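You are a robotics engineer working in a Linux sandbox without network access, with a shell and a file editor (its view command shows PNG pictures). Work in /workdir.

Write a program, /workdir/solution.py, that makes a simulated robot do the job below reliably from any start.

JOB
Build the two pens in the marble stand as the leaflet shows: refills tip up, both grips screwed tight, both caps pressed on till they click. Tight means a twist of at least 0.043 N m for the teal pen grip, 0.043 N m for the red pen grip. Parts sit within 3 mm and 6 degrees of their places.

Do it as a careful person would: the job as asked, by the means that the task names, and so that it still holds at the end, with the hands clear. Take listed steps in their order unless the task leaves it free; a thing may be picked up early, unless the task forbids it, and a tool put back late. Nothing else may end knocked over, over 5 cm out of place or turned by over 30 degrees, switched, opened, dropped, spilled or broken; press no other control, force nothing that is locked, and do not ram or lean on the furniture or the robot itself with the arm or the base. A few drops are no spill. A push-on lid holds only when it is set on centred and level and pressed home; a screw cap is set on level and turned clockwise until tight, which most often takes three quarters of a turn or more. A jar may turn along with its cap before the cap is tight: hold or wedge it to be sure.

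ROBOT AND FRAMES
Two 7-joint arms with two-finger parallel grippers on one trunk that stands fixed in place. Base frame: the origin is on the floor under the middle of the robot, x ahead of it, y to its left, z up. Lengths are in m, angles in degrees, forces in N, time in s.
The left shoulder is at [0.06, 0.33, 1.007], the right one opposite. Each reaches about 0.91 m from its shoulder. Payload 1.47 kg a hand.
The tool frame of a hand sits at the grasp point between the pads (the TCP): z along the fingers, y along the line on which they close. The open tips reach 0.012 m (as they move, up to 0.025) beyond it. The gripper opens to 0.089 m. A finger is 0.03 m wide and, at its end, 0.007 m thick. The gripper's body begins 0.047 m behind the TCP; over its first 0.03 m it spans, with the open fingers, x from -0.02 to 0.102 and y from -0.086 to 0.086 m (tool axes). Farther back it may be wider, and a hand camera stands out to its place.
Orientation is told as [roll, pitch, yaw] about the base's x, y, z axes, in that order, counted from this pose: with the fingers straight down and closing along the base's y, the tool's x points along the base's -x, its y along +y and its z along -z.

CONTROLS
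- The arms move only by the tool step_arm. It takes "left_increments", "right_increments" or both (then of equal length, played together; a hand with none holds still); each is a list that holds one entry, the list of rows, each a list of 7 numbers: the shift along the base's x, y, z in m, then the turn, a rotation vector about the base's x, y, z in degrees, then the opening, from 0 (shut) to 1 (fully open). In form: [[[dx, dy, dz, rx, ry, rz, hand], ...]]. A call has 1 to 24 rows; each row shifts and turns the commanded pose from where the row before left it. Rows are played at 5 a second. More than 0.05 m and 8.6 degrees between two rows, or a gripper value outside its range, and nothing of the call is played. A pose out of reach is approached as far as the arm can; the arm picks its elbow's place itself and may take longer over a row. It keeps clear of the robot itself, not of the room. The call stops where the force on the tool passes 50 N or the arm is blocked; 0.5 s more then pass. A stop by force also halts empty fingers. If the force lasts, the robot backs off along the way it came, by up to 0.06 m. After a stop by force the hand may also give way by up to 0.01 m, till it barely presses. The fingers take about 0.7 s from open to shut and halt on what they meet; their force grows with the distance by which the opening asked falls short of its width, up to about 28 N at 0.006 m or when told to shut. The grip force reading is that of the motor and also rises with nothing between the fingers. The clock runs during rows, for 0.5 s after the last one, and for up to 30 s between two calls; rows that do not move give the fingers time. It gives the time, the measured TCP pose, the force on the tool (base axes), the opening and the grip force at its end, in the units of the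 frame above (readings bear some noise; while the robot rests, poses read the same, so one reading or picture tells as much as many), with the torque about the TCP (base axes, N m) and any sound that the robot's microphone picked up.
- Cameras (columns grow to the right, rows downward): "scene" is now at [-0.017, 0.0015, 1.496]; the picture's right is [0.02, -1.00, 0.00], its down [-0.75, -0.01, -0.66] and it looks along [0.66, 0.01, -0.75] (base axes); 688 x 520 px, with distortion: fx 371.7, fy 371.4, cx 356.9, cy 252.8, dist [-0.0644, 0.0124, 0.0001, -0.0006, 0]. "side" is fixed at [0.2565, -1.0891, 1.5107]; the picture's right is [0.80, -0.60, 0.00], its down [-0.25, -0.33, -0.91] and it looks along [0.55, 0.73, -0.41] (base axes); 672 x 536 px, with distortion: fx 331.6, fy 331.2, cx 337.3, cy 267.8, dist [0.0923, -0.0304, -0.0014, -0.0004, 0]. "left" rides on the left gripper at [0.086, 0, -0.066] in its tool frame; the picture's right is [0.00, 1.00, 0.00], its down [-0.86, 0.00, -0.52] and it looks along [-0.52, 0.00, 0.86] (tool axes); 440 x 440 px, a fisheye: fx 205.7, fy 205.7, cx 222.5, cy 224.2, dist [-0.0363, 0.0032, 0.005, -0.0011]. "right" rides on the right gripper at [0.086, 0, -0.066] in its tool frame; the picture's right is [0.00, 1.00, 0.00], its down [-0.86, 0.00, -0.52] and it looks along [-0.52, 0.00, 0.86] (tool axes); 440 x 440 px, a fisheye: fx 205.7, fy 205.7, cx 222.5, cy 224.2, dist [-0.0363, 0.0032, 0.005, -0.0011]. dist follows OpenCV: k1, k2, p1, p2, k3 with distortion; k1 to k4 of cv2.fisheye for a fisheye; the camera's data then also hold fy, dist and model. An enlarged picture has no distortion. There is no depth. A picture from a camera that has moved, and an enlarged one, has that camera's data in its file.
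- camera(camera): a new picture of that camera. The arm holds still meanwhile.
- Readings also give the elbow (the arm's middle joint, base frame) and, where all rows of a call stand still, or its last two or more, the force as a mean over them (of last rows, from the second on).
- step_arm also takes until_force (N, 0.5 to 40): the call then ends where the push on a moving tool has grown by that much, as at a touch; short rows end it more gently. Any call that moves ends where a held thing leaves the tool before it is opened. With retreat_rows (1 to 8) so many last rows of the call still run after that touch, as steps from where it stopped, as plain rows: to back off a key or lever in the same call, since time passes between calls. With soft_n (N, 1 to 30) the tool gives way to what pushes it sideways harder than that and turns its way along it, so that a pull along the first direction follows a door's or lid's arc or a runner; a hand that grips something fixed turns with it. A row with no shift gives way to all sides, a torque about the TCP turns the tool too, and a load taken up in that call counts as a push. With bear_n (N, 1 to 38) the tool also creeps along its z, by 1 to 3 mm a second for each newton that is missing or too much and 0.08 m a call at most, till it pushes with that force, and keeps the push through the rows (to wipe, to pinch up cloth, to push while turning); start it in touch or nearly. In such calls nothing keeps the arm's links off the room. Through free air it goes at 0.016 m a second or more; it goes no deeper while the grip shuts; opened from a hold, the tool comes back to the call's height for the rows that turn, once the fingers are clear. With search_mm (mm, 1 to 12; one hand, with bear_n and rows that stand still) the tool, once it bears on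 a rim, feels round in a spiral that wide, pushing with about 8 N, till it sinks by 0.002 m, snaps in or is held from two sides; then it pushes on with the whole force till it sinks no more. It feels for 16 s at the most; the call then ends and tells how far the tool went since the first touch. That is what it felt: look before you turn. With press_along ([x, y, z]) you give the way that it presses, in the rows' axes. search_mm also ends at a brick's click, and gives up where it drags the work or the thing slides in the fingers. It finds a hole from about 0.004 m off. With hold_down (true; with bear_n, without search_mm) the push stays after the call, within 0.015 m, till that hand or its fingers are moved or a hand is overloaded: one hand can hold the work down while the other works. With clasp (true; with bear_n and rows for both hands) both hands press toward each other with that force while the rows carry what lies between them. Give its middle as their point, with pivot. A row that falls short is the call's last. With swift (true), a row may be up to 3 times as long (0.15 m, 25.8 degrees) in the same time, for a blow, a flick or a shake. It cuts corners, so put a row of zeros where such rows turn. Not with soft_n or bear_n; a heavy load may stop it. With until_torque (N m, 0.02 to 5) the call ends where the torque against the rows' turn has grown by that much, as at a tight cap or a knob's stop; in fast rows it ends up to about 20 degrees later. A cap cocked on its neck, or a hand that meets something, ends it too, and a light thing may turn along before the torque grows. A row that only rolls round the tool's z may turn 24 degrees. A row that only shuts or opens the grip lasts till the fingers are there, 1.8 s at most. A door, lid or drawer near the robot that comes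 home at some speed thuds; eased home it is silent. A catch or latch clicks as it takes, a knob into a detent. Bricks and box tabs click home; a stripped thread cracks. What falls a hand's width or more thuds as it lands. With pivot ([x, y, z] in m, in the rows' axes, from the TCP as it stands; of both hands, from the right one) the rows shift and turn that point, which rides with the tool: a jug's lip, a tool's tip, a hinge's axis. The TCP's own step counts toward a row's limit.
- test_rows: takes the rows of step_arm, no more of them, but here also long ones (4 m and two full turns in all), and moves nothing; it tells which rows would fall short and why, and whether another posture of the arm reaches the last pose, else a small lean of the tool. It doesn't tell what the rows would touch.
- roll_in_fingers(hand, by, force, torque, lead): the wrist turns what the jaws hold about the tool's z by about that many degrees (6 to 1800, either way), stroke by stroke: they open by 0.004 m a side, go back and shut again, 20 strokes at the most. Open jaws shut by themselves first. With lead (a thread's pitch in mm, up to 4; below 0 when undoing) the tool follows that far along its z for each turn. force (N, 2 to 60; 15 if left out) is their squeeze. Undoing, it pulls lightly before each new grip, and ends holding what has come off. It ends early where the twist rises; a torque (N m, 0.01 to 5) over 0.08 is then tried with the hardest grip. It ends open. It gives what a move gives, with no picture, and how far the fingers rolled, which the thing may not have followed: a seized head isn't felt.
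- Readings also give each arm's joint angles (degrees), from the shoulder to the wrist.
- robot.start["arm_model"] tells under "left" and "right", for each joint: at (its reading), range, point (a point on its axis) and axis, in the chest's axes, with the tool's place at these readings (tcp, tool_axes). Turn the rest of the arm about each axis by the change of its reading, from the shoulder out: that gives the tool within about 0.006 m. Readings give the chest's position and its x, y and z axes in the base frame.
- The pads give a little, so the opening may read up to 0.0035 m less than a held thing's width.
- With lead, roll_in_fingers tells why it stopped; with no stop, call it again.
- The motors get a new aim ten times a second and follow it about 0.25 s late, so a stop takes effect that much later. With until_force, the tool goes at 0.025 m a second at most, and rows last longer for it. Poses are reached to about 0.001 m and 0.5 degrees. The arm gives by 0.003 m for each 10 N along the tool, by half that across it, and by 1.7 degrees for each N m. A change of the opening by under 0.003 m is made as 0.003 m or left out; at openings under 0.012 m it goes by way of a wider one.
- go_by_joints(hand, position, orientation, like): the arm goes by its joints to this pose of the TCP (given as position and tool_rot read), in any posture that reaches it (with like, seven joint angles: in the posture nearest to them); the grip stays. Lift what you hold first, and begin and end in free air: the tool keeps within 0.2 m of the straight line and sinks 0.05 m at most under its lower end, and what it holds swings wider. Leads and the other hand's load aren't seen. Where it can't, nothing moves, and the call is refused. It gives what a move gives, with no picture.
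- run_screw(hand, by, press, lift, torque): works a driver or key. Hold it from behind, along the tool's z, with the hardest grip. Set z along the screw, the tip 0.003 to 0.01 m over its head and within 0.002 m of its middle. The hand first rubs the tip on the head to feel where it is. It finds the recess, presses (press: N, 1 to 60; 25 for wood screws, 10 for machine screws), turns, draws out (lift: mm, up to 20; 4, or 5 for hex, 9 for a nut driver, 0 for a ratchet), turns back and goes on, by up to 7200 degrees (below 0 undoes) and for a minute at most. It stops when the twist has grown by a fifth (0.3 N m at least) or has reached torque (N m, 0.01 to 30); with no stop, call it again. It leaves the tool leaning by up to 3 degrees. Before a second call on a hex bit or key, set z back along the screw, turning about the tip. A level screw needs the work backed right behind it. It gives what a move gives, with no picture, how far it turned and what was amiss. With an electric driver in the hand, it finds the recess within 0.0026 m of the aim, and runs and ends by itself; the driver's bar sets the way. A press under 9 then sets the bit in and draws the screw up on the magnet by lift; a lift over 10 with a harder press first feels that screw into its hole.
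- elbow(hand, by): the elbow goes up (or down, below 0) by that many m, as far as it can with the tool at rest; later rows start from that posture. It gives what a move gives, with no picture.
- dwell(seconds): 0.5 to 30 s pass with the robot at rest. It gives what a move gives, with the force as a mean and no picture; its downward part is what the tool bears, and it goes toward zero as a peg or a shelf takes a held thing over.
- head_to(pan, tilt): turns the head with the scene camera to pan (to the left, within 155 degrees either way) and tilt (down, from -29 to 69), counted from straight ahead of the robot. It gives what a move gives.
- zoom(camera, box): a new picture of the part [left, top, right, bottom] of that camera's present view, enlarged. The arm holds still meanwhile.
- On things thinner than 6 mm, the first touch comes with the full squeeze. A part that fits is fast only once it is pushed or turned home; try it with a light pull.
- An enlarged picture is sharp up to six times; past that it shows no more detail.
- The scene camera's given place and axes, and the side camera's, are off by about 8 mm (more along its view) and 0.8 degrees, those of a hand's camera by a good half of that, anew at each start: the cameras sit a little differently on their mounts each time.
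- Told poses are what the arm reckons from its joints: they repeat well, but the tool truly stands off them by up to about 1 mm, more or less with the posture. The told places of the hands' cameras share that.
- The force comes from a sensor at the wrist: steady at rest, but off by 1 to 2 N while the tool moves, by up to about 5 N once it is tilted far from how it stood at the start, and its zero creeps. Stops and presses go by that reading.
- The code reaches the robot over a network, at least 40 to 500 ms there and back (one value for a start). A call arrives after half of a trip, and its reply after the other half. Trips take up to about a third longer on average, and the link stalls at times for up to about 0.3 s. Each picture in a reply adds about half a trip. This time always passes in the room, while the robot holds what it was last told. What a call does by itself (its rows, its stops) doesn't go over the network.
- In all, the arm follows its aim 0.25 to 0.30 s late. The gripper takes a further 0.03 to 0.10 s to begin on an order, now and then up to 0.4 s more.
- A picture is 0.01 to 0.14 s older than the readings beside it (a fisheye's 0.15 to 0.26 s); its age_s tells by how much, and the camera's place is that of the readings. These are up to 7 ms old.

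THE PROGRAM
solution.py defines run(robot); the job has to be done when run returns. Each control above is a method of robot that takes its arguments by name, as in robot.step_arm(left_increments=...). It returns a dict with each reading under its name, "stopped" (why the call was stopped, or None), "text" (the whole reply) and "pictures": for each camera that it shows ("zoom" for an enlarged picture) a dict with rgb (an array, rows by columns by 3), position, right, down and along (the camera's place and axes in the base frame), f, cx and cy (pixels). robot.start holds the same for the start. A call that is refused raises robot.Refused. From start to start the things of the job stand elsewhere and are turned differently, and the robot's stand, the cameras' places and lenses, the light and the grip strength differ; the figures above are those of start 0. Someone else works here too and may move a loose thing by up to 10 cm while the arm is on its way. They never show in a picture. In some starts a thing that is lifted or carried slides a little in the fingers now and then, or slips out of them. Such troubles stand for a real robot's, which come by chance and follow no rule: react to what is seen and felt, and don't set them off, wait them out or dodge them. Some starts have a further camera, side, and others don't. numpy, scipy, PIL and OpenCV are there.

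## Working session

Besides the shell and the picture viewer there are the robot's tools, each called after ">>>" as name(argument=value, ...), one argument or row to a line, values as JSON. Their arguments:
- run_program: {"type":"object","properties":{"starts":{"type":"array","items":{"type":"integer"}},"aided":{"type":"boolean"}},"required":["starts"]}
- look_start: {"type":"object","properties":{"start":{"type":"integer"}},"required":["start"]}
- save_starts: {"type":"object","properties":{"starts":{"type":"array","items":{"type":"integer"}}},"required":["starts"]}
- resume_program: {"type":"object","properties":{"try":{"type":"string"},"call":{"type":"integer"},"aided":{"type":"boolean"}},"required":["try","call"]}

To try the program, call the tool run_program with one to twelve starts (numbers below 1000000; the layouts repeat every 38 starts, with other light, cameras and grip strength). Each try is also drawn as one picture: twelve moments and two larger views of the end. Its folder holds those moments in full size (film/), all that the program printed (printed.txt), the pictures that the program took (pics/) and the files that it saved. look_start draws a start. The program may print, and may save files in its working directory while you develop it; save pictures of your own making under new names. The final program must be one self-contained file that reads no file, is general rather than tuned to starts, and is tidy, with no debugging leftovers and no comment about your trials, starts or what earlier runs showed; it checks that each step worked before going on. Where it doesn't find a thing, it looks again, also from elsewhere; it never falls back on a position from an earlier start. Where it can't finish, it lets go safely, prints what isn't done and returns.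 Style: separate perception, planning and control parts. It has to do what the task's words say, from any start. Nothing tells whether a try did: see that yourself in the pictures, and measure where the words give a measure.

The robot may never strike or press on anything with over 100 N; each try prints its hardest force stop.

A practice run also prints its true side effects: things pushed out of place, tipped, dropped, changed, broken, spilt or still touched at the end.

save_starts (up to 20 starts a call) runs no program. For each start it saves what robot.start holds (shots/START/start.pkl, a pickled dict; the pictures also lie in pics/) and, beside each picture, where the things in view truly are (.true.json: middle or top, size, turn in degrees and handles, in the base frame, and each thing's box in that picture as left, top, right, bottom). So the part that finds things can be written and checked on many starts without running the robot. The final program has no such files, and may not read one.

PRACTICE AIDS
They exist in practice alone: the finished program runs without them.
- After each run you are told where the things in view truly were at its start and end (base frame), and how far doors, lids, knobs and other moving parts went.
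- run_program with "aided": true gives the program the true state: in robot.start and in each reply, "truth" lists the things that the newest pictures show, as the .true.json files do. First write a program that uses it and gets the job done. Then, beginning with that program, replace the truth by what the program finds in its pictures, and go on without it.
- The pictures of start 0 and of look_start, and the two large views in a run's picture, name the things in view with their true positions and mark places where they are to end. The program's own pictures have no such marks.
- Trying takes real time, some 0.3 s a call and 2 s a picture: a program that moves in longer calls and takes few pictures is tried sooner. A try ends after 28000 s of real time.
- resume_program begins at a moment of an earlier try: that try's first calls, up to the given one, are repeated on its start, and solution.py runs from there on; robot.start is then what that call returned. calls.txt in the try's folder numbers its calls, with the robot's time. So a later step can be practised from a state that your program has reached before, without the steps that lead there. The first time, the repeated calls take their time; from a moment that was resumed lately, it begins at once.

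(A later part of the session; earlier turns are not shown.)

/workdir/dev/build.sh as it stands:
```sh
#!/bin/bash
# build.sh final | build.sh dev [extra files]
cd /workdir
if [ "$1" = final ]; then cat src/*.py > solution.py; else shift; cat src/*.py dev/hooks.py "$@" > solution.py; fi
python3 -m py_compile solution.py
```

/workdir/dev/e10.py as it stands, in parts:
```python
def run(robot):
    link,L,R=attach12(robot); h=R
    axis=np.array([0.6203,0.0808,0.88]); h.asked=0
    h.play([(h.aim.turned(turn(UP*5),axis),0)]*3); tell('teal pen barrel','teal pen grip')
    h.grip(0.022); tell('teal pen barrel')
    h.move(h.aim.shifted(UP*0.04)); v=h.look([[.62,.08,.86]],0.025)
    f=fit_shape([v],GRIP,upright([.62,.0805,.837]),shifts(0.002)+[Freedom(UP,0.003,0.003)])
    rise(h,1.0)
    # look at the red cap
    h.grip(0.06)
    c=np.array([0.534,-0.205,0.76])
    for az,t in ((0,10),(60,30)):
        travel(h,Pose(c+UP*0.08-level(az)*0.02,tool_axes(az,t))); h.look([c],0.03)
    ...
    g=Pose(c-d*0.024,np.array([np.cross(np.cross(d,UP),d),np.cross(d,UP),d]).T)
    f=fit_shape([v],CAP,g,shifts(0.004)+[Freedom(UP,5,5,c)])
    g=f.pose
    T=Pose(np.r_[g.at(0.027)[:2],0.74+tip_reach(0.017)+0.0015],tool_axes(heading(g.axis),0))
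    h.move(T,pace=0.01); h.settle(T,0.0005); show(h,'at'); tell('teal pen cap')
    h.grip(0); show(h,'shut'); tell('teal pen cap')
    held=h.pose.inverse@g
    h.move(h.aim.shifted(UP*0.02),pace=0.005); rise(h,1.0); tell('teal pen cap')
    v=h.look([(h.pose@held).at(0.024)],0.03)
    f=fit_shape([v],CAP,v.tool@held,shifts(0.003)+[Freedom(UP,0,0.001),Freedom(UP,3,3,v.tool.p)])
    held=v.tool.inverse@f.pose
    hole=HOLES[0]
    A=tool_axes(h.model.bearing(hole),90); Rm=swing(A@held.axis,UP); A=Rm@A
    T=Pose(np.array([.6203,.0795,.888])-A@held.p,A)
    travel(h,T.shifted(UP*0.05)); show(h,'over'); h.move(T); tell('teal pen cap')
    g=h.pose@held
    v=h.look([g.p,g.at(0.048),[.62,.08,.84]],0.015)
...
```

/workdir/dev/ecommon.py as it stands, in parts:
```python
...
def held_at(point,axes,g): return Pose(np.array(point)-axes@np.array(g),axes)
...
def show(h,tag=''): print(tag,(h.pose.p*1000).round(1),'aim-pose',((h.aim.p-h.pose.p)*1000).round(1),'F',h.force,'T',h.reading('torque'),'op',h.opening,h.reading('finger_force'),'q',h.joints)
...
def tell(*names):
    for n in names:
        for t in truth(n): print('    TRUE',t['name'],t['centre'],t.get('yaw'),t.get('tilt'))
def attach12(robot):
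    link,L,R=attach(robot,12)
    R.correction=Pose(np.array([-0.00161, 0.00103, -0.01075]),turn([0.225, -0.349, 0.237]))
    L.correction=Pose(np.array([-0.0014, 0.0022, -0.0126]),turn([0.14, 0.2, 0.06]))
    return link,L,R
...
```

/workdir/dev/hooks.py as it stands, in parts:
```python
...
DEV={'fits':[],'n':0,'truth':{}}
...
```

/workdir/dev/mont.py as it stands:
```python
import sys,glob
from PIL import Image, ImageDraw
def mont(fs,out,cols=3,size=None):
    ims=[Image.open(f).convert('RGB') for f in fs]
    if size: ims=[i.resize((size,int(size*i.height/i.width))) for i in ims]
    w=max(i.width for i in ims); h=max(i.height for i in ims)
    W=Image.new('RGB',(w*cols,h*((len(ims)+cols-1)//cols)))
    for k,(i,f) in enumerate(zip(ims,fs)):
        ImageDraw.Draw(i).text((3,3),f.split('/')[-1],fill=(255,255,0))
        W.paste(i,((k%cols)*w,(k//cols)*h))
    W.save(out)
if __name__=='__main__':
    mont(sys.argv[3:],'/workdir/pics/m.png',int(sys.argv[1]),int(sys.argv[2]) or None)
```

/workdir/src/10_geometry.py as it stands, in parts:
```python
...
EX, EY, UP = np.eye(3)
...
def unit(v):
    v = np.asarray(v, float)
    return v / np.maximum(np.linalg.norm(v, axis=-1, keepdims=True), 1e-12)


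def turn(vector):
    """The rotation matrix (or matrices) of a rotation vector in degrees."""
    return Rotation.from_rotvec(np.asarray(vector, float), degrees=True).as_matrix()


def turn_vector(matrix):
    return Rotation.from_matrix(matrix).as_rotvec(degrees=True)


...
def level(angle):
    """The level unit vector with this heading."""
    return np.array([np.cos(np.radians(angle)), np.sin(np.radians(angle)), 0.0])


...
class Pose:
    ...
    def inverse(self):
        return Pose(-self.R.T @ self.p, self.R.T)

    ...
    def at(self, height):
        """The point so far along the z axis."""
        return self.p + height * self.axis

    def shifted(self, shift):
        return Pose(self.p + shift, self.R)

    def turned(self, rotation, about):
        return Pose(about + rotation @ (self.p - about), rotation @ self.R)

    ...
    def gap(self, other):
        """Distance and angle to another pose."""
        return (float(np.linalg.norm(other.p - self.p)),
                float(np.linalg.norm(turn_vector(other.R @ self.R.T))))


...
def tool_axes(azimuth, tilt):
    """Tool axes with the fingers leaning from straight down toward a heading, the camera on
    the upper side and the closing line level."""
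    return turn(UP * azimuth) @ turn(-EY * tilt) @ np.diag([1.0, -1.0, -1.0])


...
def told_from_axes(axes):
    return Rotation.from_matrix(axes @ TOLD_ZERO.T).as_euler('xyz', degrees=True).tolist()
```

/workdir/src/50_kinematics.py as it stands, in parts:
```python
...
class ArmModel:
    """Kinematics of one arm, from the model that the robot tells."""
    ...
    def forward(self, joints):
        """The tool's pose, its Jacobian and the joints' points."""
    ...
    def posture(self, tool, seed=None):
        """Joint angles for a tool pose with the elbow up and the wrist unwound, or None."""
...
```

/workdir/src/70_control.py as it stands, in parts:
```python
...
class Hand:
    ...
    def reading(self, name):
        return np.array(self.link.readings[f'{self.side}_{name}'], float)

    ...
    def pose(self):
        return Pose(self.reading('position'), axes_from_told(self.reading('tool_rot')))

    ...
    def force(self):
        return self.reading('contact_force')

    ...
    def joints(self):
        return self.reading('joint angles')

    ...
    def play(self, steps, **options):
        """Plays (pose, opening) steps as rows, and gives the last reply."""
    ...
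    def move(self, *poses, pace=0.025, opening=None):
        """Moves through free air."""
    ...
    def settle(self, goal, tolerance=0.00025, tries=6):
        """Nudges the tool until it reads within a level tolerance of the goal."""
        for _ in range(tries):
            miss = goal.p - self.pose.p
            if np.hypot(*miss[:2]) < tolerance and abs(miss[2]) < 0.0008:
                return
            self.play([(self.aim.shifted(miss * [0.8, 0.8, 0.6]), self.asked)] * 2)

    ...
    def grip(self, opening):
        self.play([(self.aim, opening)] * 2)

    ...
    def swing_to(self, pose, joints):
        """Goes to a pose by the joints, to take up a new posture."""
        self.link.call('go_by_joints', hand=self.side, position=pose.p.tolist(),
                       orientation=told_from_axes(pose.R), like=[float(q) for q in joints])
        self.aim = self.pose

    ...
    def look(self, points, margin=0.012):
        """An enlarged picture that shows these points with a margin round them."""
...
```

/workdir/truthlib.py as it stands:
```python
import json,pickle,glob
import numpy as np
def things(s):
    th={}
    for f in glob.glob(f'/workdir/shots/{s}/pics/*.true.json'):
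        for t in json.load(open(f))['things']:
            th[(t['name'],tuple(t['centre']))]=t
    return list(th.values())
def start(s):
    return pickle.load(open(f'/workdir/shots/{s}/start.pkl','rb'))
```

```bash
cd /workdir && d=$(ls -d runs/* | tail -1); echo $d; cut -c1-170 $d/printed.txt | head -50; tail -1 $d/calls.txt; python3 dev/mont.py 4 400 $(ls $d/pics/*zoom.png | tail -8) $d/fit*.jpg
```

```text
runs/015_start12
    TRUE teal pen barrel [0.62, 0.081, 0.796] -91.0 1
    TRUE teal pen grip [0.62, 0.081, 0.856] -84.0 0
    TRUE teal pen barrel [0.62, 0.08, 0.796] -91.0 0
  fit001 GRIP q0.84 [621.3  80.7 841. ] d [1.3 0.2 4. ] ax [0. 0.] yaw 0.0 [4]
[  20.32749123   12.29563967    7.22110068  104.8624833    -1.72002131
   62.95156998 -118.84356968]
 [531.6  89.8 809. ] aim-pose [ 0.4  0.2 -0.5] F [ 0.7 -0.3  0.5] T [0.06 0.11 0.01] op 0.0358 0.0 q [  20.    23.5    7.5  114.    -4.5   42.7 -117. ]
  fit002 CAP q0.67 [551.1 103.4 748.5] d [-1.   0.3  0. ] ax [-47.9 -31.4] yaw 0.0 [15]
at [528.6  88.4 766.9] aim-pose [-0.1  0.2 -0.4] F [ 0.8 -0.4  0.2] T [0.07 0.13 0.01] op 0.0358 0.0 q [  20.4   28.2    7.1  115.1   -5.7   37.1 -115.4]
    TRUE teal pen cap [0.532, 0.09, 0.748] -57.0 90
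shut [528.6  88.3 766.9] aim-pose [-0.1  0.3 -0.4] F [ 1.  -0.5  0.3] T [0.08 0.15 0.02] op 0.0189 27.7 q [  20.4   28.2    7.1  115.1   -5.7   37.1 -115.4]
    TRUE teal pen cap [0.532, 0.091, 0.748] -57.0 90
    TRUE teal pen cap [0.531, 0.091, 0.982] -57.0 90
  fit003 CAP q0.87 [549.8 104.3 982.9] d [-0.8  0.5  0.8] ax [-47.9 -31.4] yaw -103.4 [20]
Traceback (most recent call last):
  File "solution.py", line 579, in call
    reply = getattr(self.robot, control)(**arguments)
Refused: it found no way there; nothing moved

The above exception was the direct cause of the following exception:

Traceback (most recent call last):
  File "solution.py", line 816, in run
    travel(h,T.shifted(UP*0.05)); show(h,'over'); h.move(T); tell('teal pen cap')
    ~~~~~~^^^^^^^^^^^^^^^^^^^^^^
  File "solution.py", line 747, in travel
    hand.swing_to(pose,q)
    ~~~~~~~~~~~~~^^^^^^^^
  File "solution.py", line 684, in swing_to
    self.link.call('go_by_joints', hand=self.side, position=pose.p.tolist(),
    ~~~~~~~~~~~~~~^^^^^^^^^^^^^^^^^^^^^^^^^^^^^^^^^^^^^^^^^^^^^^^^^^^^^^^^^^
  File "solution.py", line 736, in _call2
    r=_call(self,control,**a); DEV['calls']=DEV.get('calls',0)+1
  File "solution.py", line 581, in call
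    raise Trouble(f'{control} was refused: {refusal}') from refusal
<run_path>.Trouble: go_by_joints was refused: it found no way there; nothing moved
465 688.4 s zoom
```

View /workdir/pics/m.png

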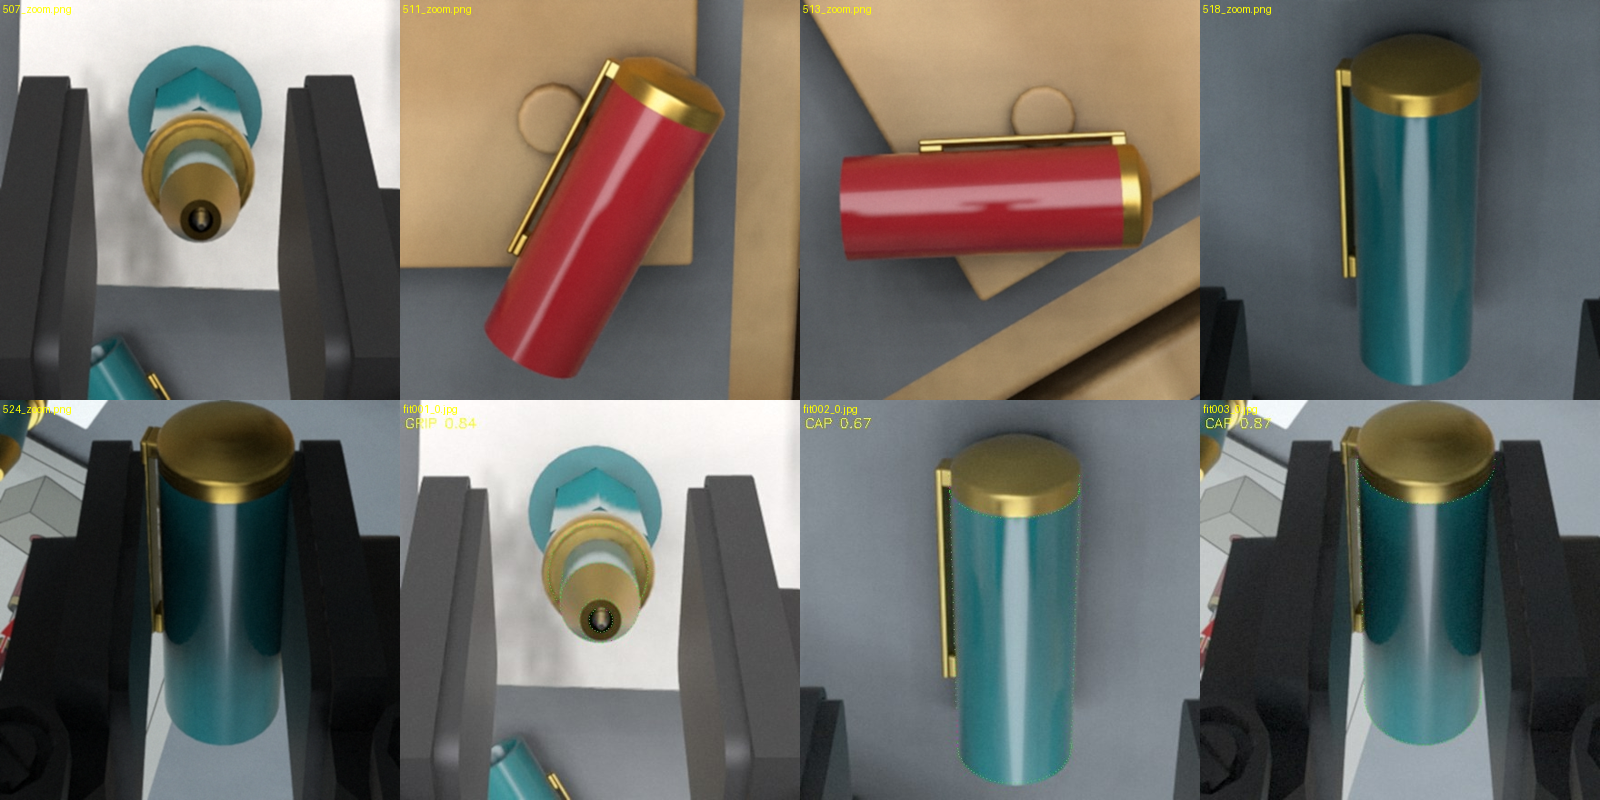

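```bash
cd /workdir && cat > dev/a6.py <<'E'
from devlib import *
from truthlib import start
st=start(12); m=ArmModel(st,'left'); print(m.limits.tolist(), m.points.round(3).tolist(), m.tool.p)
def path(q0,q1):
    P=np.array([m.forward(q0+(q1-q0)*s)[0].p for s in np.linspace(0,1,21)])
    d=unit(P[-1]-P[0]); off=np.linalg.norm(np.cross(P-P[0],d),axis=1).max()
    print('sink',(min(P[0,2],P[-1,2])-P[:,2].min()).round(3),'off',off.round(3),q0.round(),q1.round())
q0=m.posture(Pose(np.array([.53,.09,1.0]),tool_axes(-147,0)))
q1=m.posture(Pose(np.array([.605,.085,.965]),tool_axes(-24,90)))
path(q0,q1)
E
cd dev && python3 a6.py; cd ..
cat >> dev/ecommon.py <<'E'
def travel(hand,pose,q=None,depth=0):
    m=hand.model
    if q is None: q=m.posture(pose)
    assert q is not None
    q0=hand.joints
    P=np.array([m.forward(q0+(q-q0)*s)[0].p for s in np.linspace(0,1,11)])
    dev=np.linalg.norm(P-np.linspace(P[0],P[-1],11),axis=1).max()
    if dev>0.04 and depth<3:
        qm=(q0+q)/2; mid=Pose((P[0]+P[-1])/2,m.forward(qm)[0].R)
        qm=m.posture(mid,qm); print('   via',dev.round(3),qm.round())
        travel(hand,mid,qm,depth+1); travel(hand,pose,q,depth+1)
    else: hand.swing_to(pose,q)
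E
python3 - <<'E'
s=open('/workdir/dev/e10.py').read()
i=s.index("    v=h.look([(h.pose@held).at(0.024)],0.03)")
s='''def run(robot):
    link,L,R=attach12(robot); h=L; h.asked=0
    d=level(-146.8); c=np.array([0.5498,0.1043,0.9829])
    held=h.pose.inverse@Pose(c,np.array([np.cross(np.cross(d,UP),d),np.cross(d,UP),d]).T)
'''+s[i:]
open('/workdir/dev/e11.py','w').write(s)
E
dev/build.sh dev dev/ecommon.py dev/e11.py
```

```text
[[-175.0, 175.0], [-116.0, 118.0], [-175.0, 175.0], [-3.0, 181.0], [-175.0, 175.0], [-95.0, 178.0], [-175.0, 175.0]] [[0.06, 0.33, 1.007], [0.06, 0.33, 1.007], [0.002, 0.303, 1.293], [0.051, 0.319, 1.304], [0.38, 0.43, 1.249], [0.38, 0.43, 1.249], [0.452, 0.454, 1.152]] [0.45189088 0.45440964 1.0024    ]
sink 0.04 off 0.046 [  22.   10.    6.   99.   -1.   71. -119.] [ 24.  36.   0. 134.   0. -80.  -0.]
```

>>> resume_program(
  try="015_start12",
  call=465,
  aided=true,
)

```text
start 12: the program crashed; ended at 692 s after 3 calls; force stops 0; side effects: pen teal cap is still touched; picture: runs/016_start12/film.png
truly, at the start (base frame, m): teal pen barrel middle [0.552, 0.181, 0.794], turned -96.0 degrees; brass ring middle [0.594, -0.081, 0.744], turned -162.0 degrees; pen refill middle [0.503, 0.239, 0.809], turned -96.0 degrees; red pen barrel middle [0.558, 0.233, 0.794], turned -96.0 degrees; brass ring middle [0.416, 0.007, 0.744], turned -46.0 degrees; pen refill middle [0.497, 0.187, 0.809], turned -96.0 degrees; teal pen grip middle [0.448, 0.245, 0.78], turned -96.0 degrees; teal pen cap middle [0.532, 0.09, 0.748], turned -57.0 degrees; red pen grip middle [0.443, 0.193, 0.78], turned -96.0 degrees; red pen cap middle [0.534, -0.205, 0.76], turned 62.0 degrees; marble pen stand middle [0.62, 0.035, 0.76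], turned -90.0 degrees; peg board middle [0.577, -0.172, 0.752], turned -90.0 degrees; diamond border block middle [0.66, 0.46, 0.752], turned 89.0 degrees; leaflet middle [0.496, 0.73, 0.873], turned 90.0 degrees; barrel rack middle [0.5, 0.213, 0.754], turned -96.0 degrees; letter w block middle [0.729, 0.462, 0.752], turned 87.0 degrees
truly, at the end (base frame, m): teal pen barrel middle [0.62, 0.08, 0.796], turned -91.0 degrees; brass ring middle [0.62, -0.01, 0.84], turned -133.0 degrees; red pen barrel middle [0.62, -0.01, 0.796], turned -90.0 degrees; brass ring middle [0.62, 0.08, 0.84], turned -33.0 degrees; pen refill middle [0.62, -0.011, 0.816], turned -122.0 degrees; teal pen grip middle [0.62, 0.08, 0.856], turned -84.0 degrees; teal pen cap middle [0.578, 0.086, 0.969], turned 140.0 degrees; red pen grip middle [0.442, 0.193, 0.78], turned -96.0 degrees; red pen cap middle [0.534, -0.205, 0.76], turned 62.0 degrees; marble pen stand middle [0.62, 0.035, 0.76], turned -90.0 degrees; barrel rack middle [0.499, 0.213, 0.754], turned -96.0 degrees; leaflet middle [0.793, 0.002, 0.873], turned -92.0 degrees; peg board middle [0.577, -0.172, 0.752], turned -90.0 degrees; letter w block middle [0.729, 0.384, 0.752], turned 86.0 degrees; letter m block middle [0.802, 0.384, 0.752], turned 87.0 degrees; diamond border block middle [0.66, 0.46, 0.752], turned 89.0 degrees
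  fit001 CAP q0.64 [549.6 104.3 982.5] d [-0.1  0.  -0. ] ax [-47.8 -31.6] yaw -55.0 [1]
   via 0.124 [ 43.  -2. -15. 138.  17.  -2. -74.]
   via 0.042 [ 38.  13.  -9. 143.  13. -43. -38.]
Traceback (most recent call last):
  File "solution.py", line 579, in call
    reply = getattr(self.robot, control)(**arguments)
Refused: it found no way there; nothing moved

The above exception was the direct cause of the following exception:

Traceback (most recent call last):
  File "solution.py", line 804, in run
    travel(h,T.shifted(UP*0.05)); show(h,'over'); h.move(T); tell('teal pen cap')
    ~~~~~~^^^^^^^^^^^^^^^^^^^^^^
  File "solution.py", line 792, in travel
    travel(hand,mid,qm,depth+1); travel(hand,pose,q,depth+1)
                                 ~~~~~~^^^^^^^^^^^^^^^^^^^^^
  File "solution.py", line 792, in travel
    travel(hand,mid,qm,depth+1); travel(hand,pose,q,depth+1)
    ~~~~~~^^^^^^^^^^^^^^^^^^^^^
  File "solution.py", line 793, in travel
    else: hand.swing_to(pose,q)
          ~~~~~~~~~~~~~^^^^^^^^
  File "solution.py", line 684, in swing_to
    self.link.call('go_by_joints', hand=self.side, position=pose.p.tolist(),
    ~~~~~~~~~~~~~~^^^^^^^^^^^^^^^^^^^^^^^^^^^^^^^^^^^^^^^^^^^^^^^^^^^^^^^^^^
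  File "solution.py", line 736, in _call2
    r=_call(self,control,**a); DEV['calls']=DEV.get('calls',0)+1
  File "solution.py", line 581, in call
    raise Trouble(f'{control} was refused: {refusal}') from refusal
<run_path>.Trouble: go_by_joints was refused: it found no way there; nothing moved
```

```bash
cd /workdir && d=$(ls -d runs/* | tail -1); echo $d; tail -1 $d/calls.txt; python3 dev/mont.py 4 400 $(ls $d/pics/*zoom.png | tail -3) $d/fit002_0.jpg
```

```text
runs/016_start12
467 691.6 s go_by_jointsTraceback (most recent call last):
  File "/workdir/dev/mont.py", line 13, in <module>
    mont(sys.argv[3:],'/workdir/pics/m.png',int(sys.argv[1]),int(sys.argv[2]) or None)
    ~~~~^^^^^^^^^^^^^^^^^^^^^^^^^^^^^^^^^^^^^^^^^^^^^^^^^^^^^^^^^^^^^^^^^^^^^^^^^^^^^^
  File "/workdir/dev/mont.py", line 4, in mont
    ims=[Image.open(f).convert('RGB') for f in fs]
         ~~~~~~~~~~^^^
    fp = builtins.open(filename, "rb")
FileNotFoundError: [Errno 2] No such file or directory: 'runs/016_start12/fit002_0.jpg'
```

View /workdir/pics/m.png

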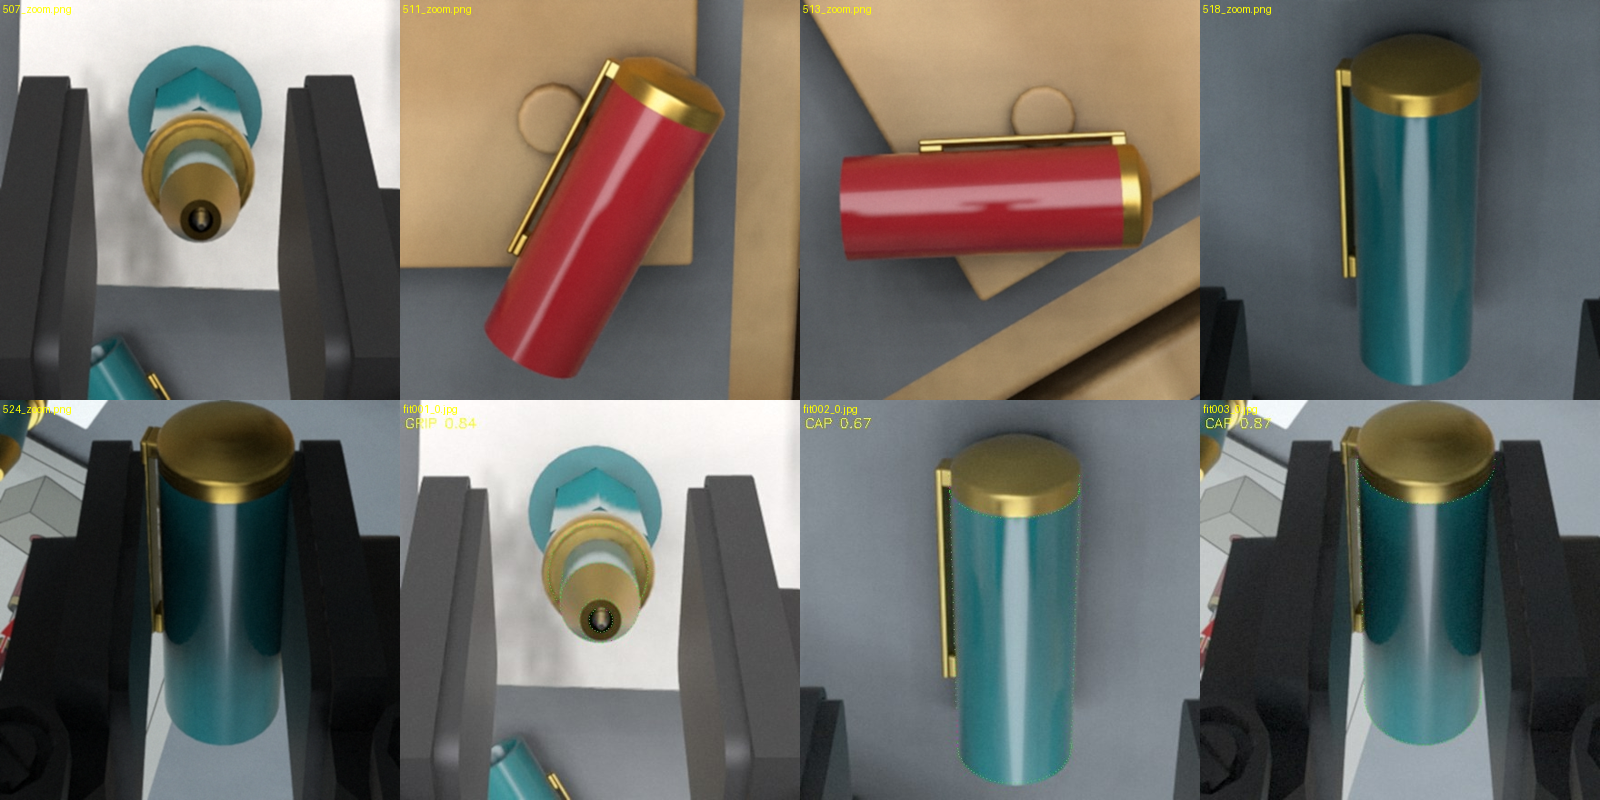

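```bash
cd /workdir && cat > dev/e12.py <<'E'
def run(robot):
    link,L,R=attach12(robot); h=L; h.asked=0
    show(h)
    def test(T):
        d=T.p-h.aim.p; r=turn_vector(T.R@h.aim.R.T)
        print('   TEST',robot.test_rows(left_increments=[[[*map(float,d),*map(float,r),0.0]]])['text'][:420].replace('\n',' | '))
    for p,az,t in (((.6,.085,.98),-24,30),((.6,.085,.98),-24,50),((.6,.085,.98),-24,60),((.6,.085,.98),-24,70),((.6,.085,.98),-24,80),((.6,.085,.98),-24,90),((.6,.085,.93),-24,90),((.68,.085,.93),-24,90)):
        T=Pose(np.array(p),tool_axes(az,t)); q=h.model.posture(T)
        test(T)
        try: h.swing_to(T,q); print('ok',p,t,q.round(),h.joints)
        except Trouble as e:
            print('refused',p,t,q.round())
            try: h.move(T); print('  rows ok',h.joints)
            except Trouble as e: print('  rows',e,h.pose.p,h.joints)
E
dev/build.sh dev dev/ecommon.py dev/e12.py
```

```text
(no output)
```

>>> resume_program(
  try="015_start12",
  call=465,
)

```text
start 12: the program ran to its end; ended at 702 s after 16 calls; force stops 0; side effects: pen teal cap is still touched; picture: runs/017_start12/film.png
truly, at the start (base frame, m): teal pen barrel middle [0.552, 0.181, 0.794], turned -96.0 degrees; brass ring middle [0.594, -0.081, 0.744], turned -162.0 degrees; pen refill middle [0.503, 0.239, 0.809], turned -96.0 degrees; red pen barrel middle [0.558, 0.233, 0.794], turned -96.0 degrees; brass ring middle [0.416, 0.007, 0.744], turned -46.0 degrees; pen refill middle [0.497, 0.187, 0.809], turned -96.0 degrees; teal pen grip middle [0.448, 0.245, 0.78], turned -96.0 degrees; teal pen cap middle [0.532, 0.09, 0.748], turned -57.0 degrees; red pen grip middle [0.443, 0.193, 0.78], turned -96.0 degrees; red pen cap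 middle [0.534, -0.205, 0.76], turned 62.0 degrees; marble pen stand middle [0.62, 0.035, 0.76], turned -90.0 degrees; peg board middle [0.577, -0.172, 0.752], turned -90.0 degrees; diamond border block middle [0.66, 0.46, 0.752], turned 89.0 degrees; leaflet middle [0.496, 0.73, 0.873], turned 90.0 degrees; barrel rack middle [0.5, 0.213, 0.754], turned -96.0 degrees; letter w block middle [0.729, 0.462, 0.752], turned 87.0 degrees
truly, at the end (base frame, m): teal pen barrel middle [0.62, 0.08, 0.796], turned -91.0 degrees; brass ring middle [0.62, -0.01, 0.84], turned -133.0 degrees; red pen barrel middle [0.62, -0.01, 0.796], turned -90.0 degrees; brass ring middle [0.62, 0.08, 0.84], turned -33.0 degrees; pen refill middle [0.62, -0.011, 0.816], turned -122.0 degrees; teal pen grip middle [0.62, 0.08, 0.856], turned -84.0 degrees; teal pen cap middle [0.696, 0.078, 0.926], turned 140.0 degrees; red pen grip middle [0.442, 0.193, 0.78], turned -96.0 degrees; red pen cap middle [0.534, -0.205, 0.76], turned 62.0 degrees; leaflet middle [0.793, 0.002, 0.873], turned -92.0 degrees; marble pen stand middle [0.62, 0.035, 0.76], turned -90.0 degrees; barrel rack middle [0.499, 0.213, 0.754], turned -96.0 degrees; peg board middle [0.577, -0.172, 0.752], turned -90.0 degrees; letter w block middle [0.729, 0.384, 0.752], turned 86.0 degrees; letter i block middle [0.875, 0.384, 0.752], turned 91.0 degrees; diamond border block middle [0.66, 0.46, 0.752], turned 89.0 degrees
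 [ 528.1   88.6 1000.6] aim-pose [0. 0. 0.] F [ 0.9 -0.3  0.1] T [0.06 0.14 0.01] op 0.0189 28.3 q [  17.9   10.    10.3   99.3   -1.9   70.9 -117.9]
   TEST every row is in reach
ok (0.6, 0.085, 0.98) 30 [ 25.   6.  -0. 120.  -0.  24.   1.] [ 2.470e+01  5.600e+00 -3.000e-01  1.202e+02  1.000e-01  2.410e+01
  0.000e+00]
   TEST every row is in reach
ok (0.6, 0.085, 0.98) 50 [ 30.   5.  -5. 136.   1. -10.  -1.] [ 30.7   4.8  -6.  135.5   1.2 -10.4  -0.3]
   TEST every row is in reach
ok (0.6, 0.085, 0.98) 60 [ 26.   9.  -1. 140.   1. -28.  -1.] [ 30.1   8.7  -5.3 139.8   1.2 -28.6   0. ]
   TEST every row is in reach
ok (0.6, 0.085, 0.98) 70 [ 25.  15.  -0. 141.   1. -46.  -0.] [ 2.510e+01  1.500e+01 -1.000e-01  1.413e+02  1.600e+00 -4.620e+01
 -7.000e-01]
   TEST every row is in reach
ok (0.6, 0.085, 0.98) 80 [ 25.  24.  -0. 140.   1. -64.  -0.] [ 2.460e+01  2.360e+01 -1.000e-01  1.399e+02  5.000e-01 -6.360e+01
 -1.000e-01]
   TEST every row is in reach
solution.py:803: UserWarning: Gimbal lock detected. Setting third angle to zero since it is not possible to uniquely determine all angles.
  try: h.swing_to(T,q); print('ok',p,t,q.round(),h.joints)
ok (0.6, 0.085, 0.98) 90 [ 25.  33.   0. 136.   1. -79.  -0.] [ 24.6  32.8   0.  135.8   0.6 -78.7   0. ]
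   TEST every row is in reach
ok (0.6, 0.085, 0.93) 90 [ 24.  42.   0. 132.   1. -85.  -0.] [ 2.450e+01  4.260e+01  1.000e-01  1.319e+02  5.000e-01 -8.460e+01
  0.000e+00]
   TEST every row is in reach
ok (0.68, 0.085, 0.93) 90 [ 21.  48.  -1. 116.  -4. -74.   2.] [ 21.1  48.2  -1.4 116.1  -4.  -74.4   2.3]
```

```bash
cd /workdir && cat > dev/e12.py <<'E'
def run(robot):
    link,L,R=attach12(robot); h=L; h.asked=0; m=h.model
    show(h); print(h.reading('tool_rot'), m.forward(h.joints)[0].gap(h.pose))
    q0=h.joints; P0=h.pose
    def test(T):
        d=T.p-h.aim.p; r=turn_vector(T.R@h.aim.R.T)
        print('   TEST',robot.test_rows(left_increments=[[[*map(float,d),*map(float,r),0.0]]])['text'][:420].replace('\n',' | '))
    for q in ([38,13,-9,143,13,-43,-38],[38,13,-9,143,13,-43,0],[38,13,-9,135,13,-43,-38],[38,13,-9,143,0,-43,-38],[38,13,-9,143,13,-20,-38],[38,13,-9,143,13,-43,-74],[38,13,-9,143,13,-43,38]):
        q=np.array(q,float); T=m.forward(q)[0]; test(T)
        try:
            h.swing_to(T,q); print('ok',T.p.round(3),q,h.joints.round()); h.swing_to(P0,q0)
        except Trouble as e: print('refused',T.p.round(3),q,np.round(told_from_axes(T.R)))
E
dev/build.sh dev dev/ecommon.py dev/e12.py
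```

```text
(no output)
```

>>> resume_program(
  try="016_start12",
  call=467,
)

```text
start 12: the program ran to its end; ended at 704 s after 17 calls; force stops 0; side effects: pen teal cap is still touched; picture: runs/018_start12/film.png
truly, at the start (base frame, m): teal pen barrel middle [0.552, 0.181, 0.794], turned -96.0 degrees; brass ring middle [0.594, -0.081, 0.744], turned -162.0 degrees; pen refill middle [0.503, 0.239, 0.809], turned -96.0 degrees; red pen barrel middle [0.558, 0.233, 0.794], turned -96.0 degrees; brass ring middle [0.416, 0.007, 0.744], turned -46.0 degrees; pen refill middle [0.497, 0.187, 0.809], turned -96.0 degrees; teal pen grip middle [0.448, 0.245, 0.78], turned -96.0 degrees; teal pen cap middle [0.532, 0.09, 0.748], turned -57.0 degrees; red pen grip middle [0.443, 0.193, 0.78], turned -96.0 degrees; red pen cap middle [0.534, -0.205, 0.76], turned 62.0 degrees; marble pen stand middle [0.62, 0.035, 0.76], turned -90.0 degrees; peg board middle [0.577, -0.172, 0.752], turned -90.0 degrees; diamond border block middle [0.66, 0.46, 0.752], turned 89.0 degrees; leaflet middle [0.496, 0.73, 0.873], turned 90.0 degrees; barrel rack middle [0.5, 0.213, 0.754], turned -96.0 degrees; letter w block middle [0.729, 0.462, 0.752], turned 87.0 degrees
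truly, at the end (base frame, m): teal pen barrel middle [0.62, 0.08, 0.796], turned -91.0 degrees; brass ring middle [0.62, -0.01, 0.84], turned -133.0 degrees; red pen barrel middle [0.62, -0.01, 0.796], turned -90.0 degrees; brass ring middle [0.62, 0.08, 0.84], turned -33.0 degrees; pen refill middle [0.62, -0.011, 0.816], turned -122.0 degrees; teal pen grip middle [0.62, 0.08, 0.856], turned -84.0 degrees; teal pen cap middle [0.578, 0.086, 0.968], turned 140.0 degrees; red pen grip middle [0.442, 0.193, 0.78], turned -96.0 degrees; red pen cap middle [0.534, -0.205, 0.76], turned 62.0 degrees; marble pen stand middle [0.62, 0.035, 0.76], turned -90.0 degrees; barrel rack middle [0.499, 0.213, 0.754], turned -96.0 degrees; leaflet middle [0.793, 0.002, 0.873], turned -92.0 degrees; peg board middle [0.577, -0.172, 0.752], turned -90.0 degrees; letter w block middle [0.729, 0.384, 0.752], turned 86.0 degrees; diamond border block middle [0.66, 0.46, 0.752], turned 89.0 degrees
 [566.6  87.7 982.8] aim-pose [0. 0. 0.] F [ 0.9 -0.4  0.3] T [0.05 0.14 0.  ] op 0.0189 28.3 q [ 31.4  -1.7  -3.2 138.   19.   -1.  -75.9]
[-39.7  22.5  86.9] (0.0006954365842342456, 0.06311302303347406)
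   TEST every row is in reach
ok [0.59  0.092 0.974] [ 38.  13.  -9. 143.  13. -43. -38.] [ 35.  13.  -5. 143.  14. -43. -40.]
   TEST every row is in reach
refused [0.59  0.092 0.974] [ 38.  13.  -9. 143.  13. -43.   0.] [  8.  67. 170.]
   TEST every row is in reach
refused [0.623 0.072 1.041] [ 38.  13.  -9. 135.  13. -43. -38.] [-64.  54.  92.]
   TEST every row is in reach
refused [0.57  0.046 0.974] [ 38.  13.  -9. 143.   0. -43. -38.] [-57.  45.  86.]
   TEST every row is in reach
ok [0.559 0.096 0.876] [ 38.  13.  -9. 143.  13. -20. -38.] [ 38.  13.  -9. 143.  13. -20. -38.]
   TEST every row is in reach
ok [0.59  0.092 0.974] [ 38.  13.  -9. 143.  13. -43. -74.] [ 35.  13.  -5. 143.  14. -43. -75.]
   TEST every row is in reach
refused [0.59  0.092 0.974] [ 38.  13.  -9. 143.  13. -43.  38.] [  57.   44. -132.]
```

```bash
cd /workdir
cat >> dev/ecommon.py <<'E'
def travel(hand,pose):
    m=hand.model; q=m.posture(pose); q0=hand.joints; a=hand.aim
    way=[Pose(a.p+s*(pose.p-a.p),m.forward(q0+(q-q0)*s)[0].R) for s in np.linspace(0,1,9)[1:-1]]
    hand.move(*way,pose,pace=0.04); print('   travel want',q.round().astype(int),'got',hand.joints.round().astype(int))
E
cat >> dev/e11.py <<'E'
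    h.move(h.aim.shifted(-UP*0.0))
E
dev/build.sh dev dev/ecommon.py dev/e11.py
```

```text
(no output)
```

>>> resume_program(
  try="015_start12",
  call=465,
  aided=true,
)

```text
start 12: the program ran to its end; ended at 712 s after 12 calls; force stops 0; side effects: none; picture: runs/019_start12/film.png
truly, at the start (base frame, m): teal pen barrel middle [0.552, 0.181, 0.794], turned -96.0 degrees; brass ring middle [0.594, -0.081, 0.744], turned -162.0 degrees; pen refill middle [0.503, 0.239, 0.809], turned -96.0 degrees; red pen barrel middle [0.558, 0.233, 0.794], turned -96.0 degrees; brass ring middle [0.416, 0.007, 0.744], turned -46.0 degrees; pen refill middle [0.497, 0.187, 0.809], turned -96.0 degrees; teal pen grip middle [0.448, 0.245, 0.78], turned -96.0 degrees; teal pen cap middle [0.532, 0.09, 0.748], turned -57.0 degrees; red pen grip middle [0.443, 0.193, 0.78], turned -96.0 degrees; red pen cap middle [0.534, -0.205, 0.76], turned 62.0 degrees; marble pen stand middle [0.62, 0.035, 0.76], turned -90.0 degrees; peg board middle [0.577, -0.172, 0.752], turned -90.0 degrees; diamond border block middle [0.66, 0.46, 0.752], turned 89.0 degrees; leaflet middle [0.496, 0.73, 0.873], turned 90.0 degrees; barrel rack middle [0.5, 0.213, 0.754], turned -96.0 degrees; letter w block middle [0.729, 0.462, 0.752], turned 87.0 degrees
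truly, at the end (base frame, m): teal pen barrel middle [0.62, 0.08, 0.796], turned -91.0 degrees; brass ring middle [0.62, -0.01, 0.84], turned -133.0 degrees; red pen barrel middle [0.62, -0.01, 0.796], turned -90.0 degrees; brass ring middle [0.62, 0.08, 0.84], turned -33.0 degrees; pen refill middle [0.62, -0.011, 0.816], turned -122.0 degrees; teal pen grip middle [0.62, 0.08, 0.856], turned -84.0 degrees; teal pen cap middle [0.621, 0.081, 0.872], turned 143.0 degrees; red pen grip middle [0.442, 0.193, 0.78], turned -96.0 degrees; red pen cap middle [0.534, -0.205, 0.76], turned 62.0 degrees; marble pen stand middle [0.62, 0.035, 0.76], turned -90.0 degrees; leaflet middle [0.793, 0.002, 0.873], turned -92.0 degrees; barrel rack middle [0.499, 0.213, 0.754], turned -96.0 degrees; peg board middle [0.577, -0.172, 0.752], turned -90.0 degrees; letter w block middle [0.729, 0.384, 0.752], turned 86.0 degrees; letter m block middle [0.802, 0.384, 0.752], turned 87.0 degrees; diamond border block middle [0.66, 0.46, 0.752], turned 89.0 degrees
  fit001 CAP q0.67 [549.6 104.1 982.7] d [-0.2 -0.1  0.1] ax [-47.8 -31.6] yaw -42.8 [1]
   travel want [ 24  36   0 134   0 -80   0] got [-36  81  76 136  -8 -76 -74]
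over [605.3  88.5 964. ] aim-pose [-0.6 -0.8  0.6] F [1.4 0.1 0.7] T [-0.02  0.09 -0.13] op 0.0189 28.3 q [-35.6  81.2  76.4 135.5  -7.6 -76.1 -73.7]
    TRUE teal pen cap [0.621, 0.081, 0.91] 140.0 4
  fit002 CAP q0.70 [621.   79.9 887.4] d [ 0.1 -0.1 -0. ] ax [-0.1  0. ] yaw 156.1 [5]
   call 6 step_arm {'until_force': 3} [0.6057, 0.0885, 0.8756] F [1.4, -0.1, 1.7] T [-0.04, 0.04, -0.12] op 0.0189 28.1 {'stopped': 'stopped in row 23 (left hand): the force on the tool changed by as much as was asked; the '}
feel True [605.7  88.5 875.6] aim-pose [-1.  -0.8 -0.1] F [ 1.4 -0.1  1.7] T [-0.04  0.04 -0.12] op 0.0189 28.1 q [-32.8  91.4  65.1 129.3 -22.4 -76.7 -71.2]
mouth [0.62148055 0.080187   0.84918751]
    TRUE teal pen cap [0.622, 0.081, 0.872] 140.0 3
   call 8 step_arm {} [0.6057, 0.0884, 0.8756] F [1.4, 0.0, 0.6] T [-0.02, 0.06, -0.11] op 0.0397 0.1 {}
    TRUE teal pen cap [0.621, 0.081, 0.872] 143.0 0
   call 9 step_arm {} [0.6048, 0.0883, 0.9356] F [1.5, 0.3, 0.4] T [-0.04, 0.03, -0.15] op 0.0397 0.0 {}
   call 10 step_arm {} [0.6148, 0.0806, 0.9411] F [0.8, -0.4, 0.3] T [0.06, 0.13, 0.02] op 0.0397 0.0 {}
   travel want [ 29  12  -5 119  -4  19   8] got [  5  12  20 119 -17  19  17]
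    TRUE teal pen cap [0.621, 0.081, 0.872] 143.0 0
   call 12 step_arm {} [0.6146, 0.0806, 0.9407] F [1.0, -0.4, 0.3] T [0.05, 0.15, 0.02] op 0.0397 0.0 {}
```

```bash
cd /workdir && d=$(ls -d runs/* | tail -1); echo $d; tail -1 $d/calls.txt; python3 dev/mont.py 4 400 $(ls $d/pics/*zoom.png | tail -3) $d/fit002_0.jpg
```

```text
runs/019_start12
477 712.4 s step_arm
```

View /workdir/pics/m.png

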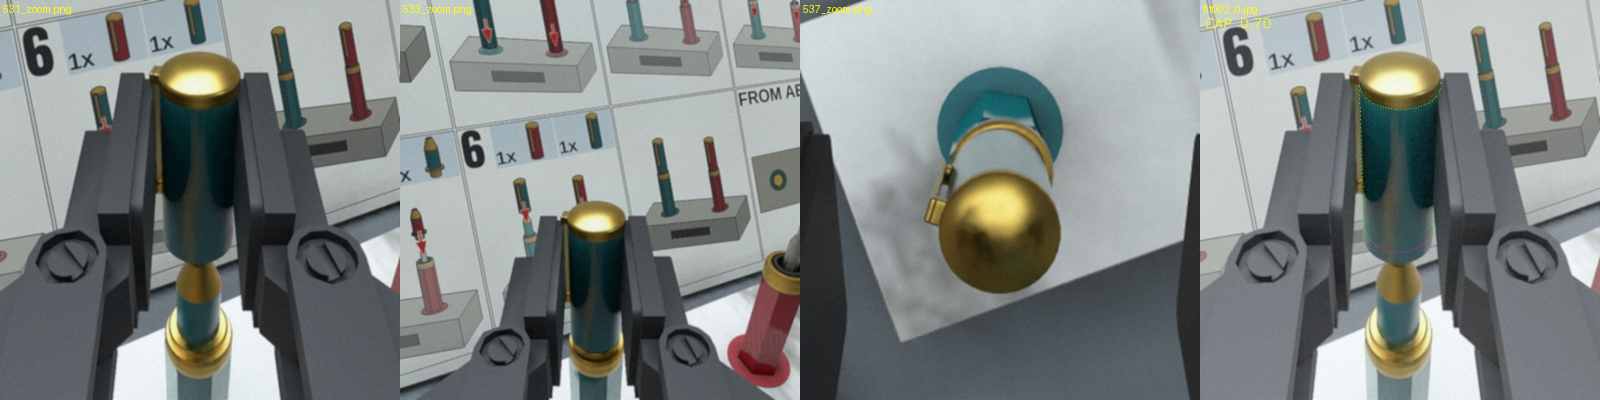

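```bash
cd /workdir && cat > dev/e13.py <<'E'
def run(robot):
    link,L,R=attach12(robot); h=L
    c=np.array([.6206,.0797,.848]); G=[-0.003,0,0.012]
    h.grip(0.036)
    T=held_at(c+UP*0.034,tool_axes(-20,30),G)
    h.move(T,pace=0.012); h.settle(T,0.0004); h.grip(0); show(h,'shut'); tell('teal pen cap')
    h.move(h.aim.turned(turn(UP*30),c)); tell('teal pen cap'); show(h)
    DEV['verbose']=1
    for k in range(14):
        r=h.play([(h.aim.shifted(-UP*0.0007),0)]*3); tell('teal pen cap')
        if h.force[2]>35: break
    h.grip(0.036); tell('teal pen cap','teal pen barrel')
    v=h.look([[.62,.08,.87]],0.025)
    h.move(h.aim.shifted(UP*0.04)); v=h.look([[.62,.08,.87]],0.025)
E
dev/build.sh dev dev/ecommon.py dev/e13.py
```

```text
(no output)
```

>>> resume_program(
  try="019_start12",
  call=477,
  aided=true,
)

```text
start 12: the program ran to its end; ended at 740 s after 22 calls; force stops 0; side effects: none; picture: runs/020_start12/film.png
truly, at the start (base frame, m): teal pen barrel middle [0.552, 0.181, 0.794], turned -96.0 degrees; brass ring middle [0.594, -0.081, 0.744], turned -162.0 degrees; pen refill middle [0.503, 0.239, 0.809], turned -96.0 degrees; red pen barrel middle [0.558, 0.233, 0.794], turned -96.0 degrees; brass ring middle [0.416, 0.007, 0.744], turned -46.0 degrees; pen refill middle [0.497, 0.187, 0.809], turned -96.0 degrees; teal pen grip middle [0.448, 0.245, 0.78], turned -96.0 degrees; teal pen cap middle [0.532, 0.09, 0.748], turned -57.0 degrees; red pen grip middle [0.443, 0.193, 0.78], turned -96.0 degrees; red pen cap middle [0.534, -0.205, 0.76], turned 62.0 degrees; marble pen stand middle [0.62, 0.035, 0.76], turned -90.0 degrees; peg board middle [0.577, -0.172, 0.752], turned -90.0 degrees; diamond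 border block middle [0.66, 0.46, 0.752], turned 89.0 degrees; leaflet middle [0.496, 0.73, 0.873], turned 90.0 degrees; barrel rack middle [0.5, 0.213, 0.754], turned -96.0 degrees; letter w block middle [0.729, 0.462, 0.752], turned 87.0 degrees
truly, at the end (base frame, m): teal pen barrel middle [0.62, 0.08, 0.796], turned -90.0 degrees; brass ring middle [0.62, -0.01, 0.84], turned -133.0 degrees; red pen barrel middle [0.62, -0.01, 0.796], turned -90.0 degrees; brass ring middle [0.619, 0.08, 0.84], turned -32.0 degrees; pen refill middle [0.62, -0.011, 0.816], turned -122.0 degrees; teal pen grip middle [0.62, 0.08, 0.856], turned -83.0 degrees; teal pen cap middle [0.62, 0.081, 0.872], turned 168.0 degrees; red pen grip middle [0.442, 0.193, 0.78], turned -96.0 degrees; red pen cap middle [0.534, -0.205, 0.76], turned 62.0 degrees; marble pen stand middle [0.62, 0.035, 0.76], turned -90.0 degrees; leaflet middle [0.793, 0.002, 0.873], turned -92.0 degrees; barrel rack middle [0.499, 0.213, 0.754], turned -96.0 degrees; peg board middle [0.577, -0.172, 0.752], turned -90.0 degrees; letter w block middle [0.729, 0.384, 0.752], turned 86.0 degrees; letter m block middle [0.802, 0.384, 0.752], turned 87.0 degrees; diamond border block middle [0.66, 0.46, 0.752], turned 89.0 degrees
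tep_arm {} [0.6183, 0.0787, 0.8936] F [0.9, 0.0, 2.4] T [0.05, 0.13, 0.05] op 0.0189 28.2 {}
    TRUE teal pen cap [0.621, 0.079, 0.872] 168.0 0
   call 6 step_arm {} [0.6182, 0.0787, 0.8936] F [0.9, 0.0, 2.6] T [0.05, 0.14, 0.06] op 0.0189 27.7 {}
    TRUE teal pen cap [0.621, 0.079, 0.872] 168.0 0
   call 7 step_arm {} [0.6183, 0.0787, 0.8935] F [0.8, 0.1, 3.9] T [0.07, 0.14, 0.06] op 0.0189 27.4 {}
    TRUE teal pen cap [0.621, 0.079, 0.872] 168.0 0
   call 8 step_arm {} [0.6185, 0.0787, 0.8935] F [0.6, 0.4, 5.2] T [0.07, 0.16, 0.05] op 0.0189 27.6 {}
    TRUE teal pen cap [0.621, 0.079, 0.871] 168.0 0
   call 9 step_arm {} [0.6186, 0.0787, 0.8935] F [0.6, 0.3, 5.2] T [0.08, 0.15, 0.05] op 0.0189 27.9 {}
    TRUE teal pen cap [0.621, 0.079, 0.872] 168.0 0
   call 10 step_arm {} [0.6187, 0.0785, 0.8933] F [0.4, 0.5, 6.4] T [0.08, 0.16, 0.05] op 0.0189 28.0 {}
    TRUE teal pen cap [0.622, 0.079, 0.871] 168.0 0
   call 11 step_arm {} [0.6185, 0.0789, 0.8933] F [0.6, 0.3, 7.3] T [0.05, 0.16, 0.05] op 0.0189 28.3 {}
    TRUE teal pen cap [0.621, 0.079, 0.871] 168.0 0
   call 12 step_arm {} [0.6184, 0.0789, 0.8933] F [0.5, 0.3, 7.4] T [0.07, 0.16, 0.05] op 0.0189 28.1 {}
    TRUE teal pen cap [0.621, 0.079, 0.871] 168.0 0
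   call 13 step_arm {} [0.6184, 0.0787, 0.8932] F [0.4, 0.8, 8.6] T [0.07, 0.16, 0.05] op 0.0189 28.0 {}
    TRUE teal pen cap [0.621, 0.079, 0.871] 168.0 0
   call 14 step_arm {} [0.6186, 0.0783, 0.8932] F [0.2, 0.8, 9.7] T [0.1, 0.17, 0.06] op 0.0189 28.4 {}
    TRUE teal pen cap [0.622, 0.079, 0.871] 168.0 0
   call 15 step_arm {} [0.6187, 0.0786, 0.8932] F [0.4, 0.6, 9.8] T [0.06, 0.18, 0.05] op 0.0189 27.8 {}
    TRUE teal pen cap [0.622, 0.079, 0.871] 168.0 1
   call 16 step_arm {} [0.6192, 0.0784, 0.8931] F [0.1, 0.6, 10.9] T [0.06, 0.18, 0.05] op 0.0189 27.1 {}
    TRUE teal pen cap [0.622, 0.079, 0.871] 168.0 1
   call 17 step_arm {} [0.6197, 0.0786, 0.8932] F [-0.3, 0.7, 12.1] T [0.07, 0.19, 0.05] op 0.0189 28.1 {}
    TRUE teal pen cap [0.622, 0.079, 0.871] 168.0 1
   call 18 step_arm {} [0.6198, 0.0786, 0.8932] F [-0.3, 0.8, 12.2] T [0.06, 0.19, 0.05] op 0.0189 27.6 {}
    TRUE teal pen cap [0.622, 0.079, 0.871] 168.0 1
   call 19 step_arm {} [0.6192, 0.0788, 0.8937] F [1.1, -0.3, 0.2] T [0.03, 0.16, 0.05] op 0.0355 0.0 {}
    TRUE teal pen cap [0.62, 0.081, 0.872] 168.0 0
    TRUE teal pen barrel [0.62, 0.08, 0.796] -90.0 0
   call 21 step_arm {} [0.6182, 0.0794, 0.9239] F [1.1, -0.3, 0.2] T [0.04, 0.15, 0.07] op 0.0355 0.0 {}
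```

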